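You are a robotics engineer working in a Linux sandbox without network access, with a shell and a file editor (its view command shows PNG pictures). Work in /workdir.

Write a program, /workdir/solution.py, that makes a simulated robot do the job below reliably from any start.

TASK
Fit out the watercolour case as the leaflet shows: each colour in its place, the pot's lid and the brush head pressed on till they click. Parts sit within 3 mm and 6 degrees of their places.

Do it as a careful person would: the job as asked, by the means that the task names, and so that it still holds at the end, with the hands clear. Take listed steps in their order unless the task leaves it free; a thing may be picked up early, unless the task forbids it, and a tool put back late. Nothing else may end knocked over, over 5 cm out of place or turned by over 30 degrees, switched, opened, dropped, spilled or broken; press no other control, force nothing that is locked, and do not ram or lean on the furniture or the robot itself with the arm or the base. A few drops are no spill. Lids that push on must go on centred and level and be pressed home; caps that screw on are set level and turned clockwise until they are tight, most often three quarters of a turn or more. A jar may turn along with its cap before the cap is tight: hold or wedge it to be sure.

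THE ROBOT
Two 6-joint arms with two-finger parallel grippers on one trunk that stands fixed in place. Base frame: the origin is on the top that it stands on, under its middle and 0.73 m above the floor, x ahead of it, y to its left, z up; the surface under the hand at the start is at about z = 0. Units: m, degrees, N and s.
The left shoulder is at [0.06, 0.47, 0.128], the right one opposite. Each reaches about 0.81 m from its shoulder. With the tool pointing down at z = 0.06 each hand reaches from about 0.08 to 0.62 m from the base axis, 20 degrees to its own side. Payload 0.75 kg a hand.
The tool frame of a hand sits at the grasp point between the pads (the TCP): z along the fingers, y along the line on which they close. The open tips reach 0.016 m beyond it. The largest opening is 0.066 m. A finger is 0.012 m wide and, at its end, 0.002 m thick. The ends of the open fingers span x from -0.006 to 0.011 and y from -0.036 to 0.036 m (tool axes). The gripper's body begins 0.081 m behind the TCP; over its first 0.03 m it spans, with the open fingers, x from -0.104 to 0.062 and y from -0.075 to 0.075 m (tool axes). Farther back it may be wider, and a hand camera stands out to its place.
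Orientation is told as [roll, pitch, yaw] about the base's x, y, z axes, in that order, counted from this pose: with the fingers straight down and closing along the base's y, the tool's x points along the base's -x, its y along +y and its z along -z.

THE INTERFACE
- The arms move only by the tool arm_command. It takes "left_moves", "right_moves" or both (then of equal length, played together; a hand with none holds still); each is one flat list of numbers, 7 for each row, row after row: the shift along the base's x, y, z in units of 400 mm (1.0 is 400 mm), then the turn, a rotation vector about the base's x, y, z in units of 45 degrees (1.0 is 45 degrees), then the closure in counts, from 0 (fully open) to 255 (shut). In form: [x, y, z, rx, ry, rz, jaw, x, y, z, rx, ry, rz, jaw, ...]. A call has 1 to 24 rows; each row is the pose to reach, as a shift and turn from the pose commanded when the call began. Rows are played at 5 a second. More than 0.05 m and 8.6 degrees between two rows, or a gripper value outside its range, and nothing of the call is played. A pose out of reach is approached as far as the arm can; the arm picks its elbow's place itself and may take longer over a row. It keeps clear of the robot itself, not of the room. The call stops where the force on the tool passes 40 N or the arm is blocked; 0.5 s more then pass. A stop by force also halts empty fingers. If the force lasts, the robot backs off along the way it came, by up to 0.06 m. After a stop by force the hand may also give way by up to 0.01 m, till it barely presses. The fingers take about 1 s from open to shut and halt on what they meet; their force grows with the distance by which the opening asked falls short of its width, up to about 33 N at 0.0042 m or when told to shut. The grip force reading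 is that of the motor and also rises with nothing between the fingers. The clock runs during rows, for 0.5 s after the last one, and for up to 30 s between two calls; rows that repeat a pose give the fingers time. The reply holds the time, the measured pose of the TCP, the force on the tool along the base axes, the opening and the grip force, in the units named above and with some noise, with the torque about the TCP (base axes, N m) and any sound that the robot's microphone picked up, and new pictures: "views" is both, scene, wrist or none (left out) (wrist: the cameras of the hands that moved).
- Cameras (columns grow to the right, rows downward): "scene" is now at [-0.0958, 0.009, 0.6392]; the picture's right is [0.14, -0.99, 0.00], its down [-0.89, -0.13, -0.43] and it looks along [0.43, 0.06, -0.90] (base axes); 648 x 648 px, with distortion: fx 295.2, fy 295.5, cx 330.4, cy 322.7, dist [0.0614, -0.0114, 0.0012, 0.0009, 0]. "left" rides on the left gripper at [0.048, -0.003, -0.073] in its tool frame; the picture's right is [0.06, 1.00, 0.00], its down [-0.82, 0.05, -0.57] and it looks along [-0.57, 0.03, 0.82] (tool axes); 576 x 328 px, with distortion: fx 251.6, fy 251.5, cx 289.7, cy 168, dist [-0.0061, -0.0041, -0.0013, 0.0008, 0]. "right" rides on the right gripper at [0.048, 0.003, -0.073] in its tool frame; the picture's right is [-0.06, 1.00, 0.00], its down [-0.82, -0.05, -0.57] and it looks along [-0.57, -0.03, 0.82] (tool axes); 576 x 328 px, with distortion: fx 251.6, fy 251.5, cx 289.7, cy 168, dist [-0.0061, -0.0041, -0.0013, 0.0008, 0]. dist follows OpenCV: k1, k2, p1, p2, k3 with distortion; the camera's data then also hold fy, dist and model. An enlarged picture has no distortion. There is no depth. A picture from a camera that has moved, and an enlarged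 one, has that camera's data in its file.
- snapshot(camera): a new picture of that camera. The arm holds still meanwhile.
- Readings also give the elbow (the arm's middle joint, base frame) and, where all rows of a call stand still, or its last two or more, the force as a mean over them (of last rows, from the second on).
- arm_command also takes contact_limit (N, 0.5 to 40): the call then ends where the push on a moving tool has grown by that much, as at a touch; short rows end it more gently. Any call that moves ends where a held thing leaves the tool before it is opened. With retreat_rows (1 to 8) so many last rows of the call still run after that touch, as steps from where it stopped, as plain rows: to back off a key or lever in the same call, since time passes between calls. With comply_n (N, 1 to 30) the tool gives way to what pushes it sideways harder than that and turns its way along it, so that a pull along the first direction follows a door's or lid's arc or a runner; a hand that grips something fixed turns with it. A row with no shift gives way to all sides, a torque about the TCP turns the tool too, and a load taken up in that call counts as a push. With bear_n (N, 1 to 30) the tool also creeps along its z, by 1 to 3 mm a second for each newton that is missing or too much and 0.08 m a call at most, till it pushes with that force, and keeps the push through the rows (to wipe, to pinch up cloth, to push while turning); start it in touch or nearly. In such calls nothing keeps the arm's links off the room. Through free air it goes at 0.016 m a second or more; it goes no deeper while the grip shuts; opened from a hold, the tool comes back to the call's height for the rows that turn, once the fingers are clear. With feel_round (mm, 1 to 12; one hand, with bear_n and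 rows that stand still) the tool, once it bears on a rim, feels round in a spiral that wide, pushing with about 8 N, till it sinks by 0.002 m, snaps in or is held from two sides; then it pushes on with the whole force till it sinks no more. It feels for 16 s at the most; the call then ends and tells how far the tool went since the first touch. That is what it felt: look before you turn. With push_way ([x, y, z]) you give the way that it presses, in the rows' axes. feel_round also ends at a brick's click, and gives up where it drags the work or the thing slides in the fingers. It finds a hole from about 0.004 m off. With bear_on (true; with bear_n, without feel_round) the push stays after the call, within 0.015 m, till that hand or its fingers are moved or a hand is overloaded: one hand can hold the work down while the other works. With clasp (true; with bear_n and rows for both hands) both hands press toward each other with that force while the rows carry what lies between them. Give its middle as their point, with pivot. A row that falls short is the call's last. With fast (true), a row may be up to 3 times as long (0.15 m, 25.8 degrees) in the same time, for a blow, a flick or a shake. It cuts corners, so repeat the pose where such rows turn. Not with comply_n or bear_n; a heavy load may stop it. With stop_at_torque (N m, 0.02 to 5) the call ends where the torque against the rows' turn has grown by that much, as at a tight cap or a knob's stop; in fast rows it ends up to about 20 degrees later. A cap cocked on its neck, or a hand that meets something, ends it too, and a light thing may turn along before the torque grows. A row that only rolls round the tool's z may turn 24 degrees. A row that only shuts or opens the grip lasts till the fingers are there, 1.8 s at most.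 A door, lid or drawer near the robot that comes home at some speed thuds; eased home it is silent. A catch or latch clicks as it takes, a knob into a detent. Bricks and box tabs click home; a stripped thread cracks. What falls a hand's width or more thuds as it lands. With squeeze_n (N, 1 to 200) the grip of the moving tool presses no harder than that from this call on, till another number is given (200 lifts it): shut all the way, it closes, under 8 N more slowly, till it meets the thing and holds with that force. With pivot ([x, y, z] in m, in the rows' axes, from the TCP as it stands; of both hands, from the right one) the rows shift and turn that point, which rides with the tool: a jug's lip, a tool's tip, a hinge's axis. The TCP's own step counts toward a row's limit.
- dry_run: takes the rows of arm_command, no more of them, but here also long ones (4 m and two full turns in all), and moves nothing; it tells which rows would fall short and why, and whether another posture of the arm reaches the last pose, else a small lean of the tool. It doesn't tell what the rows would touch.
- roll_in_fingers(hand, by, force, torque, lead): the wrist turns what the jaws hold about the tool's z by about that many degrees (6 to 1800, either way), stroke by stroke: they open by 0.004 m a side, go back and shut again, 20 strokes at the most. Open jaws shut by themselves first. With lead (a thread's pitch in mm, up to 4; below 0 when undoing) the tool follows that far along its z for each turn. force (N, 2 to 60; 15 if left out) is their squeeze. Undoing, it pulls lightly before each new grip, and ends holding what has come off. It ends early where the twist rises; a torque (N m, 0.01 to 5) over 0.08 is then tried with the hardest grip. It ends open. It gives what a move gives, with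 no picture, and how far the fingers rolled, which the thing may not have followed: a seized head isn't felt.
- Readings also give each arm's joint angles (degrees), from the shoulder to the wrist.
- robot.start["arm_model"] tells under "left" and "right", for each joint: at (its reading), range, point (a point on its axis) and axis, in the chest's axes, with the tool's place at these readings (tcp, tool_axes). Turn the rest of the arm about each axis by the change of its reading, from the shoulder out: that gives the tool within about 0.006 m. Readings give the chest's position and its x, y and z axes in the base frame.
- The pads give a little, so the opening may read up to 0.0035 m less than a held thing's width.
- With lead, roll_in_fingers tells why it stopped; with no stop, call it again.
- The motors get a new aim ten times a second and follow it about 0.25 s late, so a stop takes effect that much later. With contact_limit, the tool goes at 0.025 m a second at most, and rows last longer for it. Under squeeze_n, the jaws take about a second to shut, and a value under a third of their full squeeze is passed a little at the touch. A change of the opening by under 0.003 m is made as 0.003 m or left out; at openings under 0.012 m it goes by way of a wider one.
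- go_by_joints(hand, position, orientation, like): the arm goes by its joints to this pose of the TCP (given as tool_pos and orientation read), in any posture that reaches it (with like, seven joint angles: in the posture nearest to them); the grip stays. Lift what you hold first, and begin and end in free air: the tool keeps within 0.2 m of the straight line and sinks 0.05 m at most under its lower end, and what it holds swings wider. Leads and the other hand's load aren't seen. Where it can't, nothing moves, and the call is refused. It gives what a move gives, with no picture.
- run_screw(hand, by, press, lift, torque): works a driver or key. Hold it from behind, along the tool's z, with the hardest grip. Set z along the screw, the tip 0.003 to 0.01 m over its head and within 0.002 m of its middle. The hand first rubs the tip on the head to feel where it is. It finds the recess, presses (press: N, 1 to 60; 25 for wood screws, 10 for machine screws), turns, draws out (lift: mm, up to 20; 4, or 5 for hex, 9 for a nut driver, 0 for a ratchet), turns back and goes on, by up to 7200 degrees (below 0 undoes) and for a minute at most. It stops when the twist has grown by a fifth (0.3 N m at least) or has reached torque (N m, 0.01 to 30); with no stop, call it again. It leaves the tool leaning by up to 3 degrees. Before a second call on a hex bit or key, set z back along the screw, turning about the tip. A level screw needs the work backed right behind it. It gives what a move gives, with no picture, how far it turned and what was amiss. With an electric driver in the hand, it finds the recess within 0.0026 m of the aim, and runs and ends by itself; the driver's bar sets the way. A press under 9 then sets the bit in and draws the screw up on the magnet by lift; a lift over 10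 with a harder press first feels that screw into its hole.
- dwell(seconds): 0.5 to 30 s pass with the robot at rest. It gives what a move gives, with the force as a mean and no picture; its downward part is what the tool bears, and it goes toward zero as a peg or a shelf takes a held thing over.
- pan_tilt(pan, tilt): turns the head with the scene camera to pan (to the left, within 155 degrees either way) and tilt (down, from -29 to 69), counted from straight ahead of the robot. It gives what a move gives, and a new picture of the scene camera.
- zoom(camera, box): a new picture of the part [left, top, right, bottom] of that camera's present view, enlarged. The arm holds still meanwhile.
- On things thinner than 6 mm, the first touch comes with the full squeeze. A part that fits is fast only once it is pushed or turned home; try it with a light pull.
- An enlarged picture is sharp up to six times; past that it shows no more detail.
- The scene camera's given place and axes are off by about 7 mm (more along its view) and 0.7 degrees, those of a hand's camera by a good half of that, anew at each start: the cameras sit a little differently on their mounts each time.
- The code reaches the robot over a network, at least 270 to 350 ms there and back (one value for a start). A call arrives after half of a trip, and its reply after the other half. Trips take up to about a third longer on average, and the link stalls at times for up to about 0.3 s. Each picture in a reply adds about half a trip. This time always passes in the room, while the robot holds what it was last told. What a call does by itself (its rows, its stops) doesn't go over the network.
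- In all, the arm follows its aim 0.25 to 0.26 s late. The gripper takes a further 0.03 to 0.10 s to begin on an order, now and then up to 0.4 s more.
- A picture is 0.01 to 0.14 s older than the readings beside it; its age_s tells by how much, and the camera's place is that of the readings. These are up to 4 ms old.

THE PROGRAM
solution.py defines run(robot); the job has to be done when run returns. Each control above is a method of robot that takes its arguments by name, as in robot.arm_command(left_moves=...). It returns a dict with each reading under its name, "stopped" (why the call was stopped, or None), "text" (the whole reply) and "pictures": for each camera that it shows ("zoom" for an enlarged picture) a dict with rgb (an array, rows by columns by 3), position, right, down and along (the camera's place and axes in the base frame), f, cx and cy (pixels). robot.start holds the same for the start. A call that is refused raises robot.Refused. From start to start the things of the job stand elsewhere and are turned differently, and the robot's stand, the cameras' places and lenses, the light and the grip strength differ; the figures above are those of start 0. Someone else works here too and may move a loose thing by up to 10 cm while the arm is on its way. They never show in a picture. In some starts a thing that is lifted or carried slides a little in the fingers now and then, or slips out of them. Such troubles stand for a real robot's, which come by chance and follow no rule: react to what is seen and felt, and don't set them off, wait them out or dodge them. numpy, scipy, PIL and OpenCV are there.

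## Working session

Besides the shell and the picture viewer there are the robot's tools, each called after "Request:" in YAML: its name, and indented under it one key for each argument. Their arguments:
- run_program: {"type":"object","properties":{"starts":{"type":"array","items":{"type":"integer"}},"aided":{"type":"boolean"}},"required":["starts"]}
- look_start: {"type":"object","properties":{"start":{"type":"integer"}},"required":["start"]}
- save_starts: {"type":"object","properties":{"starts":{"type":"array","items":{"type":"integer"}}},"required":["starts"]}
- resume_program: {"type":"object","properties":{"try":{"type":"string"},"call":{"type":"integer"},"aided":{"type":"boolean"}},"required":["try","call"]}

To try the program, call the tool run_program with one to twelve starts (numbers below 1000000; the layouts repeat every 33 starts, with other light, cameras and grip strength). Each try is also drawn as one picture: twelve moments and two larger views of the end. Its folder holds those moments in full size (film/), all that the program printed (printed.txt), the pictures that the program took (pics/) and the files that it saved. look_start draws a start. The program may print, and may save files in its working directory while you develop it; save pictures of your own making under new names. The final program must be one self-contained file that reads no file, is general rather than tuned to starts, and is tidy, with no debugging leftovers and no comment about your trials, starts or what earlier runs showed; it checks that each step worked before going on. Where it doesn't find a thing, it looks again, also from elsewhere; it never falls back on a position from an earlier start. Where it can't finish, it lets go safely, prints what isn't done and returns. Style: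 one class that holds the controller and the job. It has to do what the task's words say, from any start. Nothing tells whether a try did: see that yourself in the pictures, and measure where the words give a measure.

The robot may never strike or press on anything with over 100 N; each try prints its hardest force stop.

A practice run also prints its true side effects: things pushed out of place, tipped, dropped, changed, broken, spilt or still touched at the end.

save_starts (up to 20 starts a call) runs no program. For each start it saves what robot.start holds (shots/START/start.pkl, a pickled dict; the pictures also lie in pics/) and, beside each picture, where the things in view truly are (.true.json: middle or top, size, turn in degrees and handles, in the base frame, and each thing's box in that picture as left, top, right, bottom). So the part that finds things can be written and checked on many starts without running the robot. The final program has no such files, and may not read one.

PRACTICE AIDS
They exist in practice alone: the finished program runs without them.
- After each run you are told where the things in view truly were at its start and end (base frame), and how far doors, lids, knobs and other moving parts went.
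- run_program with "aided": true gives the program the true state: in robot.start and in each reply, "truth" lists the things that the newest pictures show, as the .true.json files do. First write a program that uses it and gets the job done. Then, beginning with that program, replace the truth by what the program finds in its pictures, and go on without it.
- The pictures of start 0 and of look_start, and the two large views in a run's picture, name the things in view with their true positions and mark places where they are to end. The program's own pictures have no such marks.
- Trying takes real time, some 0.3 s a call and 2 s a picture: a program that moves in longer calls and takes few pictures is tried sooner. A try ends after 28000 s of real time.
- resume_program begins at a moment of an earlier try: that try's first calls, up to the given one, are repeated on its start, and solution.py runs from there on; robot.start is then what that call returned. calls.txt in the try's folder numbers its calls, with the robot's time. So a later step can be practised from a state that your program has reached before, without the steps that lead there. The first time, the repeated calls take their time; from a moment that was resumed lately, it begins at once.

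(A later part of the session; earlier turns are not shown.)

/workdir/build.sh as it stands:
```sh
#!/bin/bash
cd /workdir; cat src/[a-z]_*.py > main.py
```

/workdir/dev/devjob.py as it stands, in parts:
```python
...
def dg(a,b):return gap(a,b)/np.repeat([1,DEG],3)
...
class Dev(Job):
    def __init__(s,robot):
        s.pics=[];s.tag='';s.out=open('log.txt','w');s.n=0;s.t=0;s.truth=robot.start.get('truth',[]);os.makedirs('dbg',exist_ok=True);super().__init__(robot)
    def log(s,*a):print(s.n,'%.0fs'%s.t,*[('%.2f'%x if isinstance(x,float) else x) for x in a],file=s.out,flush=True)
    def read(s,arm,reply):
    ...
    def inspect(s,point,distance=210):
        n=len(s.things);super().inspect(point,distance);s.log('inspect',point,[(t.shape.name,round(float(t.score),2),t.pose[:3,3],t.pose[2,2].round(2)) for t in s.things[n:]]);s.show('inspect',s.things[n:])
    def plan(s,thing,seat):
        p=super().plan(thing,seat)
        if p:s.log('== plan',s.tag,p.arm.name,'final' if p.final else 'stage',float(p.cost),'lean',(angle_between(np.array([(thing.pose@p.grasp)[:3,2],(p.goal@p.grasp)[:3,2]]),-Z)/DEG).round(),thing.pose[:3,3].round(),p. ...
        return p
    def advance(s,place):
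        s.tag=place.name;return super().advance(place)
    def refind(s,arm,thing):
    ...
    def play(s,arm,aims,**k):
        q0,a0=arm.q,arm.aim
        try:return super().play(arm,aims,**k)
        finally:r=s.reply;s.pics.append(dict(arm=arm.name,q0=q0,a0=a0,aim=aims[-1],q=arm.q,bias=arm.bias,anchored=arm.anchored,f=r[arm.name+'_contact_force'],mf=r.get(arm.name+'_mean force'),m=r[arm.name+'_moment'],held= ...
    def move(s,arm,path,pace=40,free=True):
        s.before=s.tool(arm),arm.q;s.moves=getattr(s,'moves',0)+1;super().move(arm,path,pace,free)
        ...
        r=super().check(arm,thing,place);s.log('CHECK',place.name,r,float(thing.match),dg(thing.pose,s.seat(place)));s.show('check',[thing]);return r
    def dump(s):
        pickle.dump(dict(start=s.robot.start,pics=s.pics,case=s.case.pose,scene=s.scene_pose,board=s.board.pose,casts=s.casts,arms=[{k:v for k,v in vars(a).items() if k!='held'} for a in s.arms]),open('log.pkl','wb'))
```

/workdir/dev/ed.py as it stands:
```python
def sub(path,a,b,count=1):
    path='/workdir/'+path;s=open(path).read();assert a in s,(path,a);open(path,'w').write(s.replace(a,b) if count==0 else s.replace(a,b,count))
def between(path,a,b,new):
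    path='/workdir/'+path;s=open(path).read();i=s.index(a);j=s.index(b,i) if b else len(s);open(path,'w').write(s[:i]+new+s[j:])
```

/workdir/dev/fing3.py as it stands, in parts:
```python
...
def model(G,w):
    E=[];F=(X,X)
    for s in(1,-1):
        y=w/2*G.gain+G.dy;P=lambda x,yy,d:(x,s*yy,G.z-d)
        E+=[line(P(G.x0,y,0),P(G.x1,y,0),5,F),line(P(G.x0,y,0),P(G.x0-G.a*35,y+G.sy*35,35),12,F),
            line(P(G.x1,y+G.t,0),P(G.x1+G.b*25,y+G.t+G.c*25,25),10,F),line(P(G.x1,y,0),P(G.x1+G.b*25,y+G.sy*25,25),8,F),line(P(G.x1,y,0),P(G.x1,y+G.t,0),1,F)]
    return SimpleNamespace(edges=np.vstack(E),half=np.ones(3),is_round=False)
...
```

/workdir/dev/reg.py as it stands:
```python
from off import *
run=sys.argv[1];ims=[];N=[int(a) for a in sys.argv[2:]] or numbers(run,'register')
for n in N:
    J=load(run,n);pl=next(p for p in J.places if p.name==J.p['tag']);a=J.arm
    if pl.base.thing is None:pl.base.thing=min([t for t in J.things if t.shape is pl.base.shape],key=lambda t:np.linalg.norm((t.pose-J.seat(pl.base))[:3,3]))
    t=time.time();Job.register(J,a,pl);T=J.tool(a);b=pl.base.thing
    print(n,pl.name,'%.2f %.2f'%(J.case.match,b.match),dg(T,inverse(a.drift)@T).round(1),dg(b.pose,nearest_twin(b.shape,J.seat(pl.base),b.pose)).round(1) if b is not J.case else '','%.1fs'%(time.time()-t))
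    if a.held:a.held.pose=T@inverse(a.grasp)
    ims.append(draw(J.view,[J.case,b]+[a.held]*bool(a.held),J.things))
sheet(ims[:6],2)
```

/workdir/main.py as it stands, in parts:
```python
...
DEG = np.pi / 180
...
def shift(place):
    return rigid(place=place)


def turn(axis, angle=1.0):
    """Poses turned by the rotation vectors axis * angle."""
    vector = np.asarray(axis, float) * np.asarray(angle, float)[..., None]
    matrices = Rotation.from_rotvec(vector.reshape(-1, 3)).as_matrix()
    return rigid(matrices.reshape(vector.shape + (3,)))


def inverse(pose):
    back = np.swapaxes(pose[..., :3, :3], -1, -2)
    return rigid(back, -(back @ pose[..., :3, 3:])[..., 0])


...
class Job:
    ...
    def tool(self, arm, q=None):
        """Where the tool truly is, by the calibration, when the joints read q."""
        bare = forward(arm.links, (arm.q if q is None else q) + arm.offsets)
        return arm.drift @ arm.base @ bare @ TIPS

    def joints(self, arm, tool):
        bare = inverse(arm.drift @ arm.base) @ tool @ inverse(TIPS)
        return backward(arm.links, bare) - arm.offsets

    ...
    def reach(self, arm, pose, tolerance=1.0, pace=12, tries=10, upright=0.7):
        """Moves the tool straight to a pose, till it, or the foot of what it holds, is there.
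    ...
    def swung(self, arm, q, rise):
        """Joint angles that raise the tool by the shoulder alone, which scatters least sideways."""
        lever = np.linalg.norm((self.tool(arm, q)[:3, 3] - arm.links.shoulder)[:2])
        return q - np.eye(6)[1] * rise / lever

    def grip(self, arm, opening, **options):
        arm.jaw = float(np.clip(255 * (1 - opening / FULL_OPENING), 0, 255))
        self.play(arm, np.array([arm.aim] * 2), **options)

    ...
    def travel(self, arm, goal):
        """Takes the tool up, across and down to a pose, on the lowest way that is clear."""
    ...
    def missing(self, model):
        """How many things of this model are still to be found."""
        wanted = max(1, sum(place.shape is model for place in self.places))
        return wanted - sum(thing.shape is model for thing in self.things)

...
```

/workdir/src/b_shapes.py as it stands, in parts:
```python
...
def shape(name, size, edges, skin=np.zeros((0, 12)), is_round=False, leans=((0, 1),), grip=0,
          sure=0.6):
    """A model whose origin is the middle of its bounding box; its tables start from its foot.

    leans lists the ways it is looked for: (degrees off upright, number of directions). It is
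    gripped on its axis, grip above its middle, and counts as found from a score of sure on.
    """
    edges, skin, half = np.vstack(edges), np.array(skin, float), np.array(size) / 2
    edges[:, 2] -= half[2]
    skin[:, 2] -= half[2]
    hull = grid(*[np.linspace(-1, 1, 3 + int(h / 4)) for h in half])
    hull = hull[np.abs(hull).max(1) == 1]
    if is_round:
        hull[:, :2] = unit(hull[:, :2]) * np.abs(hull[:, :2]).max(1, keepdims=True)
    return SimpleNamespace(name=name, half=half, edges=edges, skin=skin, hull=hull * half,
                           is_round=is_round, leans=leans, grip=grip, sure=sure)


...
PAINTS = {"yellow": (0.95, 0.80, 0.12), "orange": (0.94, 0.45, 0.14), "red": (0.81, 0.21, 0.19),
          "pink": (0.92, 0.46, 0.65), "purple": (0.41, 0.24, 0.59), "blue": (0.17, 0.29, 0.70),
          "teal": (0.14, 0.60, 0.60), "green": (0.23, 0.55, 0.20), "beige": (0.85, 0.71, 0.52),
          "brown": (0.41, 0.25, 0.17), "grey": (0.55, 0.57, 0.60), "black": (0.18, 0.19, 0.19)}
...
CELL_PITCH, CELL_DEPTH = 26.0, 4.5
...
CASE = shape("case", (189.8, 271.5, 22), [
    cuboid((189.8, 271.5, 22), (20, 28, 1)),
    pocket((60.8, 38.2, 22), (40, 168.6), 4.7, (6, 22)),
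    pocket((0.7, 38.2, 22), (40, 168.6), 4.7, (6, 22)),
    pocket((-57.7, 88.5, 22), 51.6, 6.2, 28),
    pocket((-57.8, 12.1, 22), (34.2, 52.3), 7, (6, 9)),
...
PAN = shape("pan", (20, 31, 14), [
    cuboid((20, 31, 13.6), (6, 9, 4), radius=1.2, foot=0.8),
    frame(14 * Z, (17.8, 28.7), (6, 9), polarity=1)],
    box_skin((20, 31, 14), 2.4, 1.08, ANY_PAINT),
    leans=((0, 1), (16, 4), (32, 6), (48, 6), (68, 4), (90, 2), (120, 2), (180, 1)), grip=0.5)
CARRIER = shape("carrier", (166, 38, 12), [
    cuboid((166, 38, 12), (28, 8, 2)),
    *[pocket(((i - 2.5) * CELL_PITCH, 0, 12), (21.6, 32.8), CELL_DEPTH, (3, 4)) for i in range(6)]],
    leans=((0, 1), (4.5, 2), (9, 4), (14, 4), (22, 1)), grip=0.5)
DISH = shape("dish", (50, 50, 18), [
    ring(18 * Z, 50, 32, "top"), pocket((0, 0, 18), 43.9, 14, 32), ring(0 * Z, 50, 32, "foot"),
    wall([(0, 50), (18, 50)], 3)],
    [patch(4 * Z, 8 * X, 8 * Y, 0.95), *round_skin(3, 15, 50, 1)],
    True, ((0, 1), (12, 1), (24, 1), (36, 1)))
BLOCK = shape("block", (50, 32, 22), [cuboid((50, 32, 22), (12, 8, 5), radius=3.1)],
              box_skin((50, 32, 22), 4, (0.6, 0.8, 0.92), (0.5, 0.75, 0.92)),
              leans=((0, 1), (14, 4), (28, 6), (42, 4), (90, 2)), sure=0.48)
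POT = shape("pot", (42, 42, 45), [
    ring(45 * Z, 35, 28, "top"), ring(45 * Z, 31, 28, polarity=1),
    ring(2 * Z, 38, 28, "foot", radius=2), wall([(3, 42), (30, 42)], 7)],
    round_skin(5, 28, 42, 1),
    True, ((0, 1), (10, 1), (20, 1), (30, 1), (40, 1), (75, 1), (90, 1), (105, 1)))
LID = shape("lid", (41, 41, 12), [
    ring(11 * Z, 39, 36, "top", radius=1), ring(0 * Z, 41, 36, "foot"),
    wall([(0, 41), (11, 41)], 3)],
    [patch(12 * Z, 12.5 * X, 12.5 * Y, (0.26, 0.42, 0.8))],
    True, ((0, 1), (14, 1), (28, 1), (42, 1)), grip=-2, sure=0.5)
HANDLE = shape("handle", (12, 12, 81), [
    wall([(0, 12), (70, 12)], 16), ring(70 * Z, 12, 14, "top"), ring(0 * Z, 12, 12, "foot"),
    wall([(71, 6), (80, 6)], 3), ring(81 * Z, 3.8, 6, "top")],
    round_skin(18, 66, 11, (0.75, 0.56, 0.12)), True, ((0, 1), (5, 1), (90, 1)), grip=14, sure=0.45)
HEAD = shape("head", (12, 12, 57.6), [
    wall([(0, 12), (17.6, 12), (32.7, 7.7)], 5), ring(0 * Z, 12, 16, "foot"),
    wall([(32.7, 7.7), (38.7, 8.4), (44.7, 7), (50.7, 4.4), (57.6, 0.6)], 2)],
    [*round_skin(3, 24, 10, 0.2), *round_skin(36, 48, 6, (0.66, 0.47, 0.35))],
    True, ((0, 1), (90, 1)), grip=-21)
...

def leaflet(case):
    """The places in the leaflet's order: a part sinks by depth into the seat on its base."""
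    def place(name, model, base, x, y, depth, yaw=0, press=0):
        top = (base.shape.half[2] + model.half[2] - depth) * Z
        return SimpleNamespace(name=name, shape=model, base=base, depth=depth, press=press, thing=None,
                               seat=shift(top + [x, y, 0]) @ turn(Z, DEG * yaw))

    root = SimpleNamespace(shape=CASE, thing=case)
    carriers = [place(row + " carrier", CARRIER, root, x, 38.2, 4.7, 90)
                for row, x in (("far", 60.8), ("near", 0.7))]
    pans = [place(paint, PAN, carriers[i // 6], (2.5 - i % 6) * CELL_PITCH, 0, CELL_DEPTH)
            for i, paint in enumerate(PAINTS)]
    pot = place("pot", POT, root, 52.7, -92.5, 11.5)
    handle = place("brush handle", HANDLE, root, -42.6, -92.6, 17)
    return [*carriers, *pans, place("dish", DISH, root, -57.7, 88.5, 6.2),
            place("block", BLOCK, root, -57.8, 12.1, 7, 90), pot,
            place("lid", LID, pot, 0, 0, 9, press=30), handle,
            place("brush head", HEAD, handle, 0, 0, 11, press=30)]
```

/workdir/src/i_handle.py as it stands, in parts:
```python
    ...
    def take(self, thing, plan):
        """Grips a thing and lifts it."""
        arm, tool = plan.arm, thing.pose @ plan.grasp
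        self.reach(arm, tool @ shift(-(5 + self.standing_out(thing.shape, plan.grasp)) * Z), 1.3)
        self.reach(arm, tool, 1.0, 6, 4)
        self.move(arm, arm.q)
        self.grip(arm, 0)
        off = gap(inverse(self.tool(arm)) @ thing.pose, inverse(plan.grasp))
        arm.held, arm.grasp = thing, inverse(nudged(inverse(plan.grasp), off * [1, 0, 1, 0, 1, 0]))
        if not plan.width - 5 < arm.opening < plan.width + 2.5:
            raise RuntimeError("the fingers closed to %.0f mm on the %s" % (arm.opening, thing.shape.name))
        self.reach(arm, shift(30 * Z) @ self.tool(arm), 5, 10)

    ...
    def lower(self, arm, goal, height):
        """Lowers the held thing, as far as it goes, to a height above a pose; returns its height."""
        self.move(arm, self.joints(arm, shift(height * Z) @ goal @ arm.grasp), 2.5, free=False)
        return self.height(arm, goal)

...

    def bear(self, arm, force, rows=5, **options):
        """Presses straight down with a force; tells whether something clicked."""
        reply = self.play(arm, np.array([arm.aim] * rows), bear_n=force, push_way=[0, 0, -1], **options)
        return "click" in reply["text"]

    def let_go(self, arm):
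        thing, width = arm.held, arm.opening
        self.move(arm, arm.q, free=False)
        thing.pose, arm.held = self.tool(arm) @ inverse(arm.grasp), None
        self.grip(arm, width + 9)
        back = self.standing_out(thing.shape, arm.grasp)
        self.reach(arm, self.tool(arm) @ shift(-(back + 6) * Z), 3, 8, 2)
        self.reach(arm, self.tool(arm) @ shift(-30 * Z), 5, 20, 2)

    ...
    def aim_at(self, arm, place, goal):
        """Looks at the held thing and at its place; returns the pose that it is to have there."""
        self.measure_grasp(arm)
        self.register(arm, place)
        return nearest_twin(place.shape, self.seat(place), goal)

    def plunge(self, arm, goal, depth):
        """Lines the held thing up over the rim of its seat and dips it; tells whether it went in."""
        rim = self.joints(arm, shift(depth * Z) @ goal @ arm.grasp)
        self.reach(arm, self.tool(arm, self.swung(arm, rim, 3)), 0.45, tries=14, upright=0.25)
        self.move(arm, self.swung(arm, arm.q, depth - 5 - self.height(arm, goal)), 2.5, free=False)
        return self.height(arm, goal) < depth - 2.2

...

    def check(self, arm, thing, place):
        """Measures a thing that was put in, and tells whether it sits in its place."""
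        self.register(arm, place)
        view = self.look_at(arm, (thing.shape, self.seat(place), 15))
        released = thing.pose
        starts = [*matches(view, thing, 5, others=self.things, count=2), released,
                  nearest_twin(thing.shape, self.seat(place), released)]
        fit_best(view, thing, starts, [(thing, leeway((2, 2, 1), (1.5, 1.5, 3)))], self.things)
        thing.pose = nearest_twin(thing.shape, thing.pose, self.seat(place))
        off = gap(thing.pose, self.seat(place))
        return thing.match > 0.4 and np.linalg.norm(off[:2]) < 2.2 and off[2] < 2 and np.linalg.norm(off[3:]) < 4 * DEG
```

View /tmp/a.png

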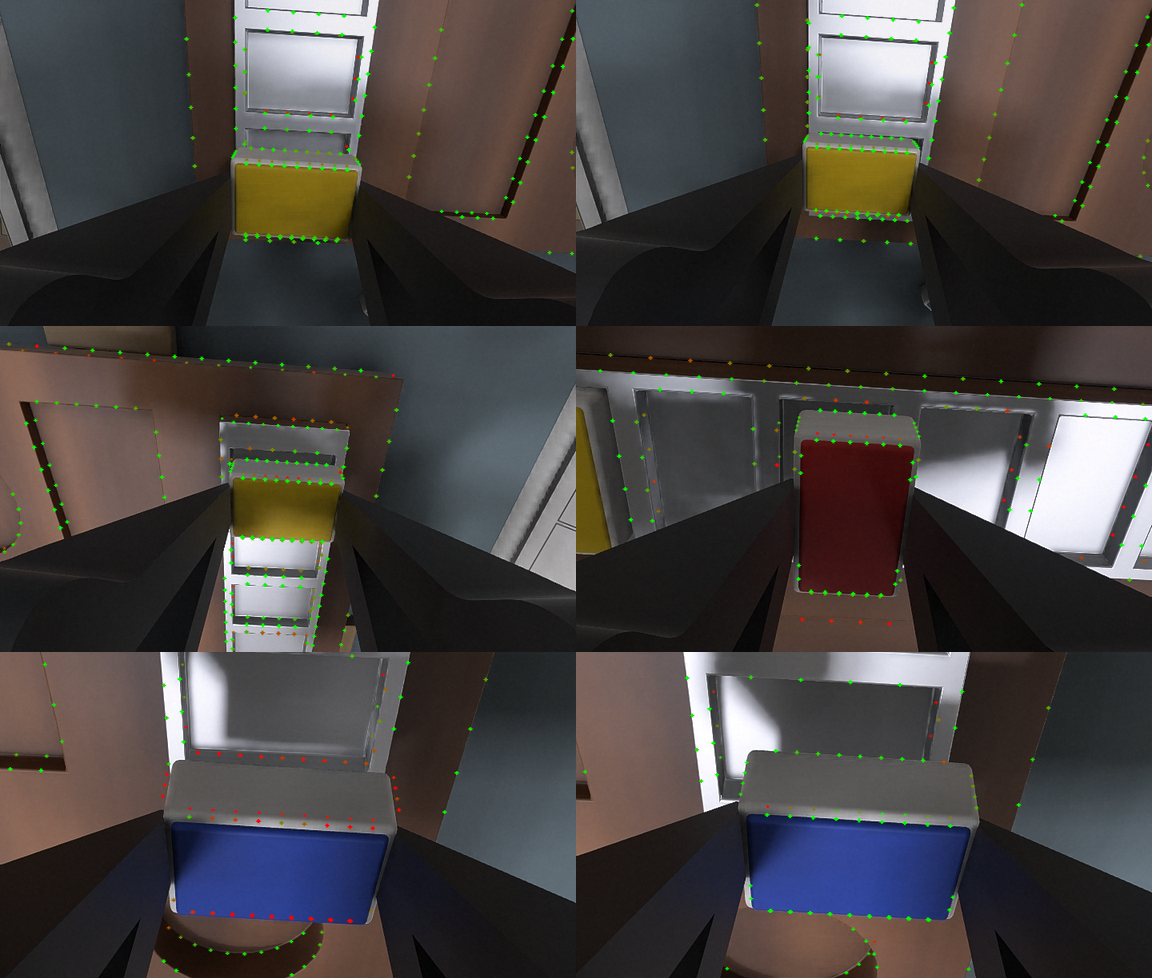

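```bash
cd /workdir/dev; for r in 024_start1 024_start3 024_start5; do python reg.py $r | awk 'NR%4==0' | sed 's/  */ /g' | cut -c1-90; done; grep -h "grasp" ../runs/024*/log.txt | awk '$4<0.66' | cut -c1-100 | head -20
```

```text
27 far carrier 0.46 0.46 [ 0.5 -0.7 -0.6 -0.1 0.1 0. ] 0.1s
36 yellow 0.31 0.61 [ 2.7 -0.9 -1.1 -0. -0.1 -0.1] [-0. 1. 0.1 0. 0. 0.1] 0.2s
44 yellow 0.36 0.61 [ 2.6 -0.9 -1.6 -0. -0.2 -0.1] [ 0.3 0.6 0. 0. 0. -0.3] 0.2s
51 yellow 0.40 0.63 [ 2.2 -0.6 -1.1 0. -0.2 -0.1] [-0.2 0.2 0.1 0. -0. -0. ] 0.2s
61 red 0.37 0.68 [ 0.7 -0.4 -0.7 0.1 0.4 -0.1] [-0.2 0. 0.2 0. 0. -0. ] 0.2s
69 red 0.36 0.67 [ 0.6 -1.1 -0.9 0. 0.2 -0. ] [-0.3 0.1 0.3 -0. 0. -0.1] 0.2s
78 blue 0.44 0.57 [ 2.2 -0.1 -0.7 -0.1 0.1 -0. ] [-0.2 -0. 0.1 -0. 0. -0. ] 0.1s
86 blue 0.42 0.55 [ 2.1 0.1 -0.7 -0.2 0. 0.1] [-0.2 -0.1 0.1 -0. 0. 0. ] 0.1s
94 blue 0.41 0.56 [ 2. -0.2 -0.7 -0.2 -0. -0.1] [ 0.3 -1. 0.1 -0. 0. -0.1] 0.1s
101 blue 0.45 0.61 [ 2. 0.4 -0.6 -0.1 0. 0.2] [ 0.1 -0.6 0.1 -0. 0. 0.2] 0.1s
27 far carrier 0.50 0.50 [ 3.2 1. -0.3 0.3 0. 0. ] 0.1s
36 yellow 0.43 0.63 [ 3.4 2.2 -0.9 0.1 0.1 0.2] [0.2 1. 0.2 0.1 0. 0. ] 0.1s
44 yellow 0.39 0.62 [ 3.4 2.4 -1.3 0. 0.2 0.1] [-0.4 0.8 0.3 0.1 -0. 0.1] 0.1s
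52 yellow 0.36 0.62 [ 6.3 0.3 -1. 0.1 0.2 -0.8] [-0.4 1.1 0.2 0. 0. 0. ] 0.1s
59 yellow 0.53 0.65 [ 6.6 0.2 -0.6 0.1 0.2 -0.8] [-0.4 1.1 0.2 0.1 -0. -0. ] 0.1s
69 yellow 0.46 0.66 [ 3. -2.3 -0.9 -0.2 -0.2 -0.8] [-0.4 0.6 0.1 0. -0. 0.1] 0.2s
77 yellow 0.48 0.65 [ 3.3 -2.1 -0.9 -0.1 0.1 -0.8] [-0.3 0.9 0.1 0. 0. 0. ] 0.2s
86 red 0.52 0.62 [ 2.3 0. -1.6 0.1 0.2 -0.9] [-0.4 1. 0.3 0. -0. -0.1] 0.2s
94 red 0.54 0.64 [ 2.2 -0.1 -1.6 0.1 0.4 -0.9] [-0.4 0.9 0.3 0.1 -0. -0. ] 0.2s
102 red 0.49 0.64 [ 1.9 0.1 -1.7 0.1 0.4 -0.9] [-0.2 0.4 0.3 0. -0. 0. ] 0.2s
110 red 0.41 0.63 [ 2.1 0.4 -1.6 -0. 0.3 -0.9] [ 0.4 0.2 0.2 0. -0. -0.1] 0.2s
119 blue 0.59 0.52 [-0.2 -3.1 -1.2 -0.3 -0.2 -0.7] [-0.6 -1. 0.2 -0.1 0. -0.1] 0.1s
127 blue 0.58 0.54 [-0.6 -2.8 -0.8 -0.3 -0.4 -0.7] [-0.5 -1. 0.1 -0. 0. -0. ] 0.1s
135 blue 0.57 0.54 [-0.6 -2.8 -1.1 -0.3 -0.4 -0.7] [-0.4 -1.1 0.1 -0. -0. -0. ] 0.1s
143 blue 0.58 0.53 [-0.5 -3.1 -1.1 -0.3 -0.4 -0.7] [-0.3 -1. 0.1 -0. 0. 0.1] 0.1s
67 far carrier 0.57 0.57 [ 0.3 0. -0.6 -0.3 -0. 0. ] 0.0s
77 yellow 0.26 0.61 [ 0.4 0.9 -1.9 0.1 -0.1 0.3] [-0.1 0.3 0.1 0. 0. 0.5] 0.1s
85 yellow 0.29 0.60 [ 0.4 0.8 -1.8 0.1 -0.2 0.2] [ 0. 1. 0.1 -0. 0. 0.5] 0.1s
141 blue 0.48 0.65 [ 0.6 -0.5 -0.6 -0.2 -0.2 0.1] [ 0.4 -0.9 0.3 -0.1 0. 0.1] 0.1s
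149 blue 0.43 0.57 [ 0.8 -0.8 -1. -0.2 -0. -0. ] [-0. -0.2 0.2 -0.1 -0. 0.1] 0.1s
157 blue 0.43 0.56 [ 0.9 -1.6 -1.1 -0.2 0. -0.2] [-0.2 -0.1 0.2 -0.1 -0. 0.1] 0.1s
207 blue 0.55 0.49 [ 0.5 -0.4 -0.7 -0.3 0.3 -0. ] [-0.2 -0.3 0.1 -0.1 -0. -0. ] 0.1s
215 blue 0.59 0.46 [ 0.7 -0.5 -0.5 -0.2 0.1 -0.1] [-0.1 -1. 0.1 -0. -0. -0. ] 0.1s
223 blue 0.55 0.50 [ 0.5 -0.6 -0.6 -0.3 0.2 0. ] [-0.2 -0.9 0.1 -0. -0. -0. ] 0.1s
18 164s   grasp 0.57 [-0.15 -0.21  0.52 -0.06 -0.49 -0.04]
22 209s   grasp 0.65 [ 1.05  0.04 -0.46  0.09 -0.31 -0.04]
18 165s   grasp 0.60 [-1.47 -0.18  1.54  0.01 -0.68  0.01]
59 580s   grasp 0.64 [-1.35 -0.07  4.01 -0.11 -0.21  0.34]
146 1632s   grasp 0.64 [-0.11  0.13  0.26  0.04 -0.18 -0.04]
148 1665s   grasp 0.65 [-0.04 -0.05  0.05  0.   -0.02 -0.01]
150 1705s   grasp 0.64 [-0.02  0.19  0.05  0.03 -0.02 -0.1 ]
152 1727s   grasp 0.61 [ 0.01  0.07 -0.03  0.    0.03 -0.06]
156 1771s   grasp 0.59 [ 0.99  0.05  1.45 -0.13 -0.79  0.12]
158 1823s   grasp 0.65 [-1.63  0.1   2.4  -0.05  1.68 -0.03]
```

```bash
cd /workdir && cat > /tmp/e.py <<'EOF'
import sys;sys.path.insert(0,'/workdir/dev')
from ed import *
between('src/i_handle.py','    def plunge(','    def check(','''    def plunge(self, arm, goal, place):
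        """Lines the held thing up over the rim of its seat and dips it in by the shoulder."""
        if self.height(arm, goal) < place.depth + 1.5:
            self.move(arm, self.swung(arm, arm.q, place.depth + 4 - self.height(arm, goal)), 2.5, free=False)
        rim = self.joints(arm, shift(place.depth * Z) @ goal @ arm.grasp)
        self.reach(arm, self.tool(arm, self.swung(arm, rim, 3)), 0.2 + 0.35 * place.play, tries=12, upright=0.25)
        self.move(arm, self.swung(arm, arm.q, place.depth - 5 - self.height(arm, goal)), 2.5, free=False)

    def has_entered(self, arm, goal, place):
        return self.height(arm, goal) < place.depth - 2.2

    def put_in(self, arm, goal, place):
        """Puts the held thing into its place, by what the hand camera shows of both."""
        self.travel(arm, shift((place.depth + 20) * Z) @ goal @ arm.grasp)
        goal = self.aim_at(arm, place, goal)
        self.reach(arm, shift((place.depth + 5) * Z) @ goal @ arm.grasp, 1.5)
        for attempt in range(8):
            goal = self.aim_at(arm, place, goal)
            if not self.has_entered(arm, goal, place):
                self.plunge(arm, goal, place)
            if self.has_entered(arm, goal, place):
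                break
            if attempt > 1:
                self.bear(arm, 10, feel_round=6)
        for height in np.arange(place.depth - 7, -5, -4):
            if self.height(arm, goal) < 0.8 or self.lower(arm, goal, height) > height + 4:
                break
        if place.press:
            self.bear(arm, place.press, 12)
        self.let_go(arm)

''')
between('src/b_shapes.py','def leaflet(','','''def leaflet(case):
    """The places in the leaflet's order: a part sinks by depth into the seat on its base, with some play."""
    def place(name, model, base, x, y, depth, play, yaw=0, press=0):
        top = (base.shape.half[2] + model.half[2] - depth) * Z
        return SimpleNamespace(name=name, shape=model, base=base, depth=depth, play=play, press=press,
                               thing=None, seat=shift(top + [x, y, 0]) @ turn(Z, DEG * yaw))

    root = SimpleNamespace(shape=CASE, thing=case)
    carriers = [place(row + " carrier", CARRIER, root, x, 38.2, 4.7, 1.1, 90)
                for row, x in (("far", 60.8), ("near", 0.7))]
    pans = [place(paint, PAN, carriers[i // 6], (2.5 - i % 6) * CELL_PITCH, 0, CELL_DEPTH, 0.8)
            for i, paint in enumerate(PAINTS)]
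    pot = place("pot", POT, root, 52.7, -92.5, 11.5, 0.55)
    handle = place("brush handle", HANDLE, root, -42.6, -92.6, 17, 0.3)
    return [*carriers, *pans, place("dish", DISH, root, -57.7, 88.5, 6.2, 0.8),
            place("block", BLOCK, root, -57.8, 12.1, 7, 1.1, 90), pot,
            place("lid", LID, pot, 0, 0, 9, 0.6, press=30), handle,
            place("brush head", HEAD, handle, 0, 0, 11, 0.4, press=30)]
''')
sub('src/b_shapes.py','''          sure=0.6):''','''          sure=0.6, squeeze=200):''')
sub('src/b_shapes.py','grip=grip, sure=sure)','grip=grip, sure=sure, squeeze=squeeze)')
sub('src/b_shapes.py','(90, 2)), sure=0.48)','(90, 2)), sure=0.48, squeeze=7)')
sub('src/i_handle.py','''        self.grip(arm, 0)
''','''        self.grip(arm, 0, squeeze_n=thing.shape.squeeze)
''')
sub('src/i_handle.py','''        thing, width = arm.held, arm.opening
''','''        thing, width = arm.held, max(arm.opening, arm.width)
''')
sub('src/i_handle.py','''        arm.held, arm.grasp = thing, inverse(''','''        arm.held, arm.width, arm.grasp = thing, plan.width, inverse(''')
sub('src/i_handle.py','self.grip(arm, width + 9)','self.grip(arm, width + 8)')
between('dev/devjob.py','    def plunge(','    def bear(s','''    def plunge(s,arm,goal,place):
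        depth=place.depth;s.goal=goal;s.moves=0;super().plunge(arm,goal,place);T,q=s.before;h=(T@inverse(arm.grasp)-goal)[2,3];r=s.has_entered(arm,goal,place);F=shift(-place.shape.half[2]*Z)
        s.cross=s.tool(arm,s.swung(arm,q,depth-h))@inverse(arm.grasp)
        s.log('  plunge',r,s.moves,'h %.1f'%(h-depth),dg(s.cross@F,shift(depth*Z)@goal@F)[[0,1,3,4,5]].round(1),'->',dg(s.tool(arm)@inverse(arm.grasp)@F,goal@F)[:3].round(1),'f',arm.force.round());return r
''')
sub('dev/devjob.py',"    def advance(s,place):\n","    only=None;sweep=True\n    def advance(s,place):\n        if s.only and place.name not in s.only:return\n")
sub('dev/devjob.py',"        n=len(s.things);super()","        if not s.sweep and not any(s.missing(p.shape) for p in s.places if p.name in s.only):return\n        n=len(s.things);super()")
sub('dev/devjob.py',"print(s.n,'%.0fs'%s.t,","print(s.n,'%.0fs'%s.t,")
sub('dev/devjob.py',"    def dump(s):\n","    def dump(s):\n        s.log('END real %.0f cpu %.0f'%(time.time()-s.t0,time.process_time()),[p.name for p in s.places if not p.thing and (not s.only or p.name in s.only)])\n")
sub('dev/devjob.py',"        s.pics=[];","        s.t0=time.time();s.pics=[];")
EOF
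python /tmp/e.py && ./build.sh && cat > solution.py <<'EOF'
import sys
sys.path.insert(0,'/workdir');sys.path.insert(0,'/workdir/dev')
from devjob import *
def run(robot):
    J=Dev(robot);J.limit=3;J.sweep=False;J.only=['block','pot','lid','brush handle','brush head']
    try:J.run()
    finally:J.dump()
EOF
```

```text
(no output)
```

Request:
run_program:
  starts: [1,3,4]
  aided: true

```text
start 1: the program crashed; ended at 1260 s after 548 calls; force stops 0; side effects: none; picture: runs/025_start1/film.png
truly, at the start (base frame, m): pan carrier middle [0.471, -0.199, 0.018], turned 82.0 degrees; pan carrier middle [0.405, -0.183, 0.018], turned -90.0 degrees; yellow paint pan middle [0.34, 0.5, 0.015], turned -145.0 degrees; orange paint pan middle [0.205, 0.328, 0.019], turned 159.0 degrees; red paint pan middle [0.539, 0.415, 0.007], turned 172.0 degrees; pink paint pan middle [0.242, 0.513, 0.007], turned 30.0 degrees; purple paint pan middle [0.389, 0.467, 0.019], turned 173.0 degrees; blue paint pan middle [0.389, 0.349, 0.019], turned -96.0 degrees; teal paint pan middle [0.221, 0.396, 0.019], turned 170.0 degrees; green paint pan middle [0.291, 0.453, 0.019], turned 76.0 degrees; beige paint pan middle [0.324, 0.26, 0.019], turned 42.0 degrees; brown paint pan middle [0.435, 0.471, 0.019], turned 10.0 degrees; grey paint pan middle [0.49, 0.406, 0.019], turned 25.0 degrees; black paint pan middle [0.163, 0.222, 0.007], turned 93.0 degrees; mixing dish middle [0.32, -0.135, 0.021], turned -169.0 degrees; blotting block middle [0.206, 0.141, 0.023], turned -31.0 degrees
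truly, at the end (base frame, m): pan carrier middle [0.471, -0.199, 0.018], turned 82.0 degrees; pan carrier middle [0.405, -0.183, 0.018], turned -90.0 degrees; yellow paint pan middle [0.34, 0.5, 0.015], turned -145.0 degrees; orange paint pan middle [0.205, 0.328, 0.019], turned 159.0 degrees; red paint pan middle [0.539, 0.415, 0.007], turned 172.0 degrees; pink paint pan middle [0.242, 0.513, 0.007], turned 30.0 degrees; purple paint pan middle [0.389, 0.467, 0.019], turned 173.0 degrees; blue paint pan middle [0.389, 0.349, 0.019], turned -96.0 degrees; teal paint pan middle [0.221, 0.396, 0.019], turned 170.0 degrees; green paint pan middle [0.291, 0.453, 0.019], turned 76.0 degrees; beige paint pan middle [0.324, 0.26, 0.019], turned 42.0 degrees; brown paint pan middle [0.435, 0.471, 0.019], turned 10.0 degrees; grey paint pan middle [0.49, 0.406, 0.019], turned 25.0 degrees; black paint pan middle [0.163, 0.222, 0.007], turned 93.0 degrees; mixing dish middle [0.32, -0.135, 0.021], turned -169.0 degrees; blotting block middle [0.301, 0.093, 0.041], turned -90.0 degrees
Traceback (most recent call last):
  File "/workdir/main.py", line 1488, in run
    self.advance(place)
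    ~~~~~~~~~~~~^^^^^^^
  File "/workdir/dev/devjob.py", line 43, in advance
    s.tag=place.name;return super().advance(place)
                            ~~~~~~~~~~~~~~~^^^^^^^
  File "/workdir/main.py", line 1457, in advance
    raise RuntimeError("the %s is not found within reach" % place.name)
RuntimeError: the pot is not found within reach

During handling of the above exception, another exception occurred:

Traceback (most recent call last):
  File "solution.py", line 6, in run
    try:J.run()
        ~~~~~^^
  File "/workdir/main.py", line 1490, in run
    self.note(trouble)
    ~~~~~~~~~^^^^^^^^^
  File "/workdir/dev/devjob.py", line 79, in note
    if s.troubles>getattr(s,'limit',6):raise KeyError('too many troubles')
                                       ^^^^^^^^^^^^^^^^^^^^^^^^^^^^^^^^^^^
KeyError: 'too many troubles'

start 3: the program crashed; ended at 591 s after 292 calls; force stops 0; side effects: none; picture: runs/025_start3/film.png
truly, at the start (base frame, m): pan carrier middle [0.531, -0.268, 0.017], turned -27.0 degrees; pan carrier middle [0.405, -0.233, 0.018], turned -90.0 degrees; yellow paint pan middle [0.504, 0.097, 0.019], turned 173.0 degrees; orange paint pan middle [0.336, 0.353, 0.019], turned 82.0 degrees; red paint pan middle [0.204, 0.212, 0.019], turned -15.0 degrees; pink paint pan middle [0.261, 0.308, 0.019], turned -131.0 degrees; purple paint pan middle [0.22, 0.261, 0.019], turned -113.0 degrees; blue paint pan middle [0.544, 0.35, 0.007], turned -2.0 degrees; teal paint pan middle [0.219, 0.441, 0.019], turned -10.0 degrees; green paint pan middle [0.164, 0.338, 0.007], turned -161.0 degrees; beige paint pan middle [0.487, 0.201, 0.019], turned 95.0 degrees; brown paint pan middle [0.547, 0.274, 0.007], turned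 -96.0 degrees; grey paint pan middle [0.363, 0.212, 0.019], turned -133.0 degrees; black paint pan middle [0.27, 0.228, 0.019], turned 176.0 degrees; mixing dish middle [0.211, -0.002, 0.021], turned 158.0 degrees; blotting block middle [0.18, -0.285, 0.017], turned -74.0 degrees
truly, at the end (base frame, m): pan carrier middle [0.531, -0.268, 0.017], turned -27.0 degrees; pan carrier middle [0.405, -0.233, 0.018], turned -90.0 degrees; yellow paint pan middle [0.504, 0.097, 0.019], turned 173.0 degrees; orange paint pan middle [0.336, 0.353, 0.019], turned 82.0 degrees; red paint pan middle [0.204, 0.212, 0.019], turned -15.0 degrees; pink paint pan middle [0.261, 0.308, 0.019], turned -131.0 degrees; purple paint pan middle [0.22, 0.261, 0.019], turned -113.0 degrees; blue paint pan middle [0.544, 0.35, 0.007], turned -2.0 degrees; teal paint pan middle [0.219, 0.441, 0.019], turned -10.0 degrees; green paint pan middle [0.164, 0.338, 0.007], turned -161.0 degrees; beige paint pan middle [0.487, 0.201, 0.019], turned 95.0 degrees; brown paint pan middle [0.547, 0.274, 0.007], turned -96.0 degrees; grey paint pan middle [0.363, 0.212, 0.019], turned -133.0 degrees; black paint pan middle [0.27, 0.228, 0.019], turned 176.0 degrees; mixing dish middle [0.211, -0.002, 0.021], turned 158.0 degrees; blotting block middle [0.301, 0.045, 0.041], turned -90.0 degrees
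Traceback (most recent call last):
  File "/workdir/main.py", line 1488, in run
    self.advance(place)
    ~~~~~~~~~~~~^^^^^^^
  File "/workdir/dev/devjob.py", line 43, in advance
    s.tag=place.name;return super().advance(place)
                            ~~~~~~~~~~~~~~~^^^^^^^
  File "/workdir/main.py", line 1458, in advance
    if not self.approach(thing, plan) or self.choose(place) is not thing:
           ~~~~~~~~~~~~~^^^^^^^^^^^^^
  File "/workdir/main.py", line 1298, in approach
    self.refind(arm, thing)
    ~~~~~~~~~~~^^^^^^^^^^^^
  File "/workdir/dev/devjob.py", line 46, in refind
    try:super().refind(arm,thing)
        ~~~~~~~~~~~~~~^^^^^^^^^^^
  File "/workdir/main.py", line 1285, in refind
    raise RuntimeError("the %s is not where it was" % model.name)
RuntimeError: the lid is not where it was

During handling of the above exception, another exception occurred:

Traceback (most recent call last):
  File "solution.py", line 6, in run
    try:J.run()
        ~~~~~^^
  File "/workdir/main.py", line 1490, in run
    self.note(trouble)
    ~~~~~~~~~^^^^^^^^^
  File "/workdir/dev/devjob.py", line 79, in note
    if s.troubles>getattr(s,'limit',6):raise KeyError('too many troubles')
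                                       ^^^^^^^^^^^^^^^^^^^^^^^^^^^^^^^^^^^
KeyError: 'too many troubles'

start 4: the program crashed; ended at 1171 s after 444 calls; force stops 0; side effects: none; picture: runs/025_start4/film.png
truly, at the start (base frame, m): pan carrier middle [0.543, -0.291, 0.015], turned 59.0 degrees; pan carrier middle [0.405, -0.233, 0.018], turned -90.0 degrees; yellow paint pan middle [0.176, 0.021, 0.007], turned 174.0 degrees; orange paint pan middle [0.506, 0.459, 0.012], turned -35.0 degrees; red paint pan middle [0.481, 0.139, 0.019], turned -85.0 degrees; pink paint pan middle [0.188, 0.265, 0.014], turned 75.0 degrees; purple paint pan middle [0.413, 0.478, 0.007], turned 114.0 degrees; blue paint pan middle [0.267, 0.313, 0.019], turned -164.0 degrees; teal paint pan middle [0.216, 0.149, 0.019], turned -60.0 degrees; green paint pan middle [0.541, 0.335, 0.007], turned -145.0 degrees; beige paint pan middle [0.484, 0.054, 0.019], turned 98.0 degrees; brown paint pan middle [0.379, 0.422, 0.019], turned -1.0 degrees; grey paint pan middle [0.505, 0.185, 0.019], turned -49.0 degrees; black paint pan middle [0.465, 0.288, 0.019], turned 58.0 degrees; mixing dish middle [0.205, -0.073, 0.021], turned -20.0 degrees; blotting block middle [0.239, -0.214, 0.023], turned 135.0 degrees
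truly, at the end (base frame, m): pan carrier middle [0.543, -0.291, 0.015], turned 59.0 degrees; pan carrier middle [0.405, -0.233, 0.018], turned -90.0 degrees; yellow paint pan middle [0.176, 0.021, 0.007], turned 174.0 degrees; orange paint pan middle [0.506, 0.46, 0.012], turned -35.0 degrees; red paint pan middle [0.481, 0.139, 0.019], turned -85.0 degrees; pink paint pan middle [0.188, 0.265, 0.014], turned 75.0 degrees; purple paint pan middle [0.413, 0.478, 0.007], turned 114.0 degrees; blue paint pan middle [0.267, 0.313, 0.019], turned -164.0 degrees; teal paint pan middle [0.216, 0.149, 0.019], turned -60.0 degrees; green paint pan middle [0.541, 0.335, 0.007], turned -145.0 degrees; beige paint pan middle [0.484, 0.054, 0.019], turned 98.0 degrees; brown paint pan middle [0.379, 0.422, 0.019], turned -1.0 degrees; grey paint pan middle [0.505, 0.185, 0.019], turned -49.0 degrees; black paint pan middle [0.465, 0.288, 0.019], turned 58.0 degrees; mixing dish middle [0.205, -0.073, 0.021], turned -20.0 degrees; blotting block middle [0.3, 0.045, 0.041], turned -90.0 degrees
Traceback (most recent call last):
  File "/workdir/main.py", line 1488, in run
    self.advance(place)
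    ~~~~~~~~~~~~^^^^^^^
  File "/workdir/dev/devjob.py", line 43, in advance
    s.tag=place.name;return super().advance(place)
                            ~~~~~~~~~~~~~~~^^^^^^^
  File "/workdir/main.py", line 1457, in advance
    raise RuntimeError("the %s is not found within reach" % place.name)
RuntimeError: the pot is not found within reach

During handling of the above exception, another exception occurred:

Traceback (most recent call last):
  File "solution.py", line 6, in run
    try:J.run()
        ~~~~~^^
  File "/workdir/main.py", line 1490, in run
    self.note(trouble)
    ~~~~~~~~~^^^^^^^^^
  File "/workdir/dev/devjob.py", line 79, in note
    if s.troubles>getattr(s,'limit',6):raise KeyError('too many troubles')
                                       ^^^^^^^^^^^^^^^^^^^^^^^^^^^^^^^^^^^
KeyError: 'too many troubles'
```

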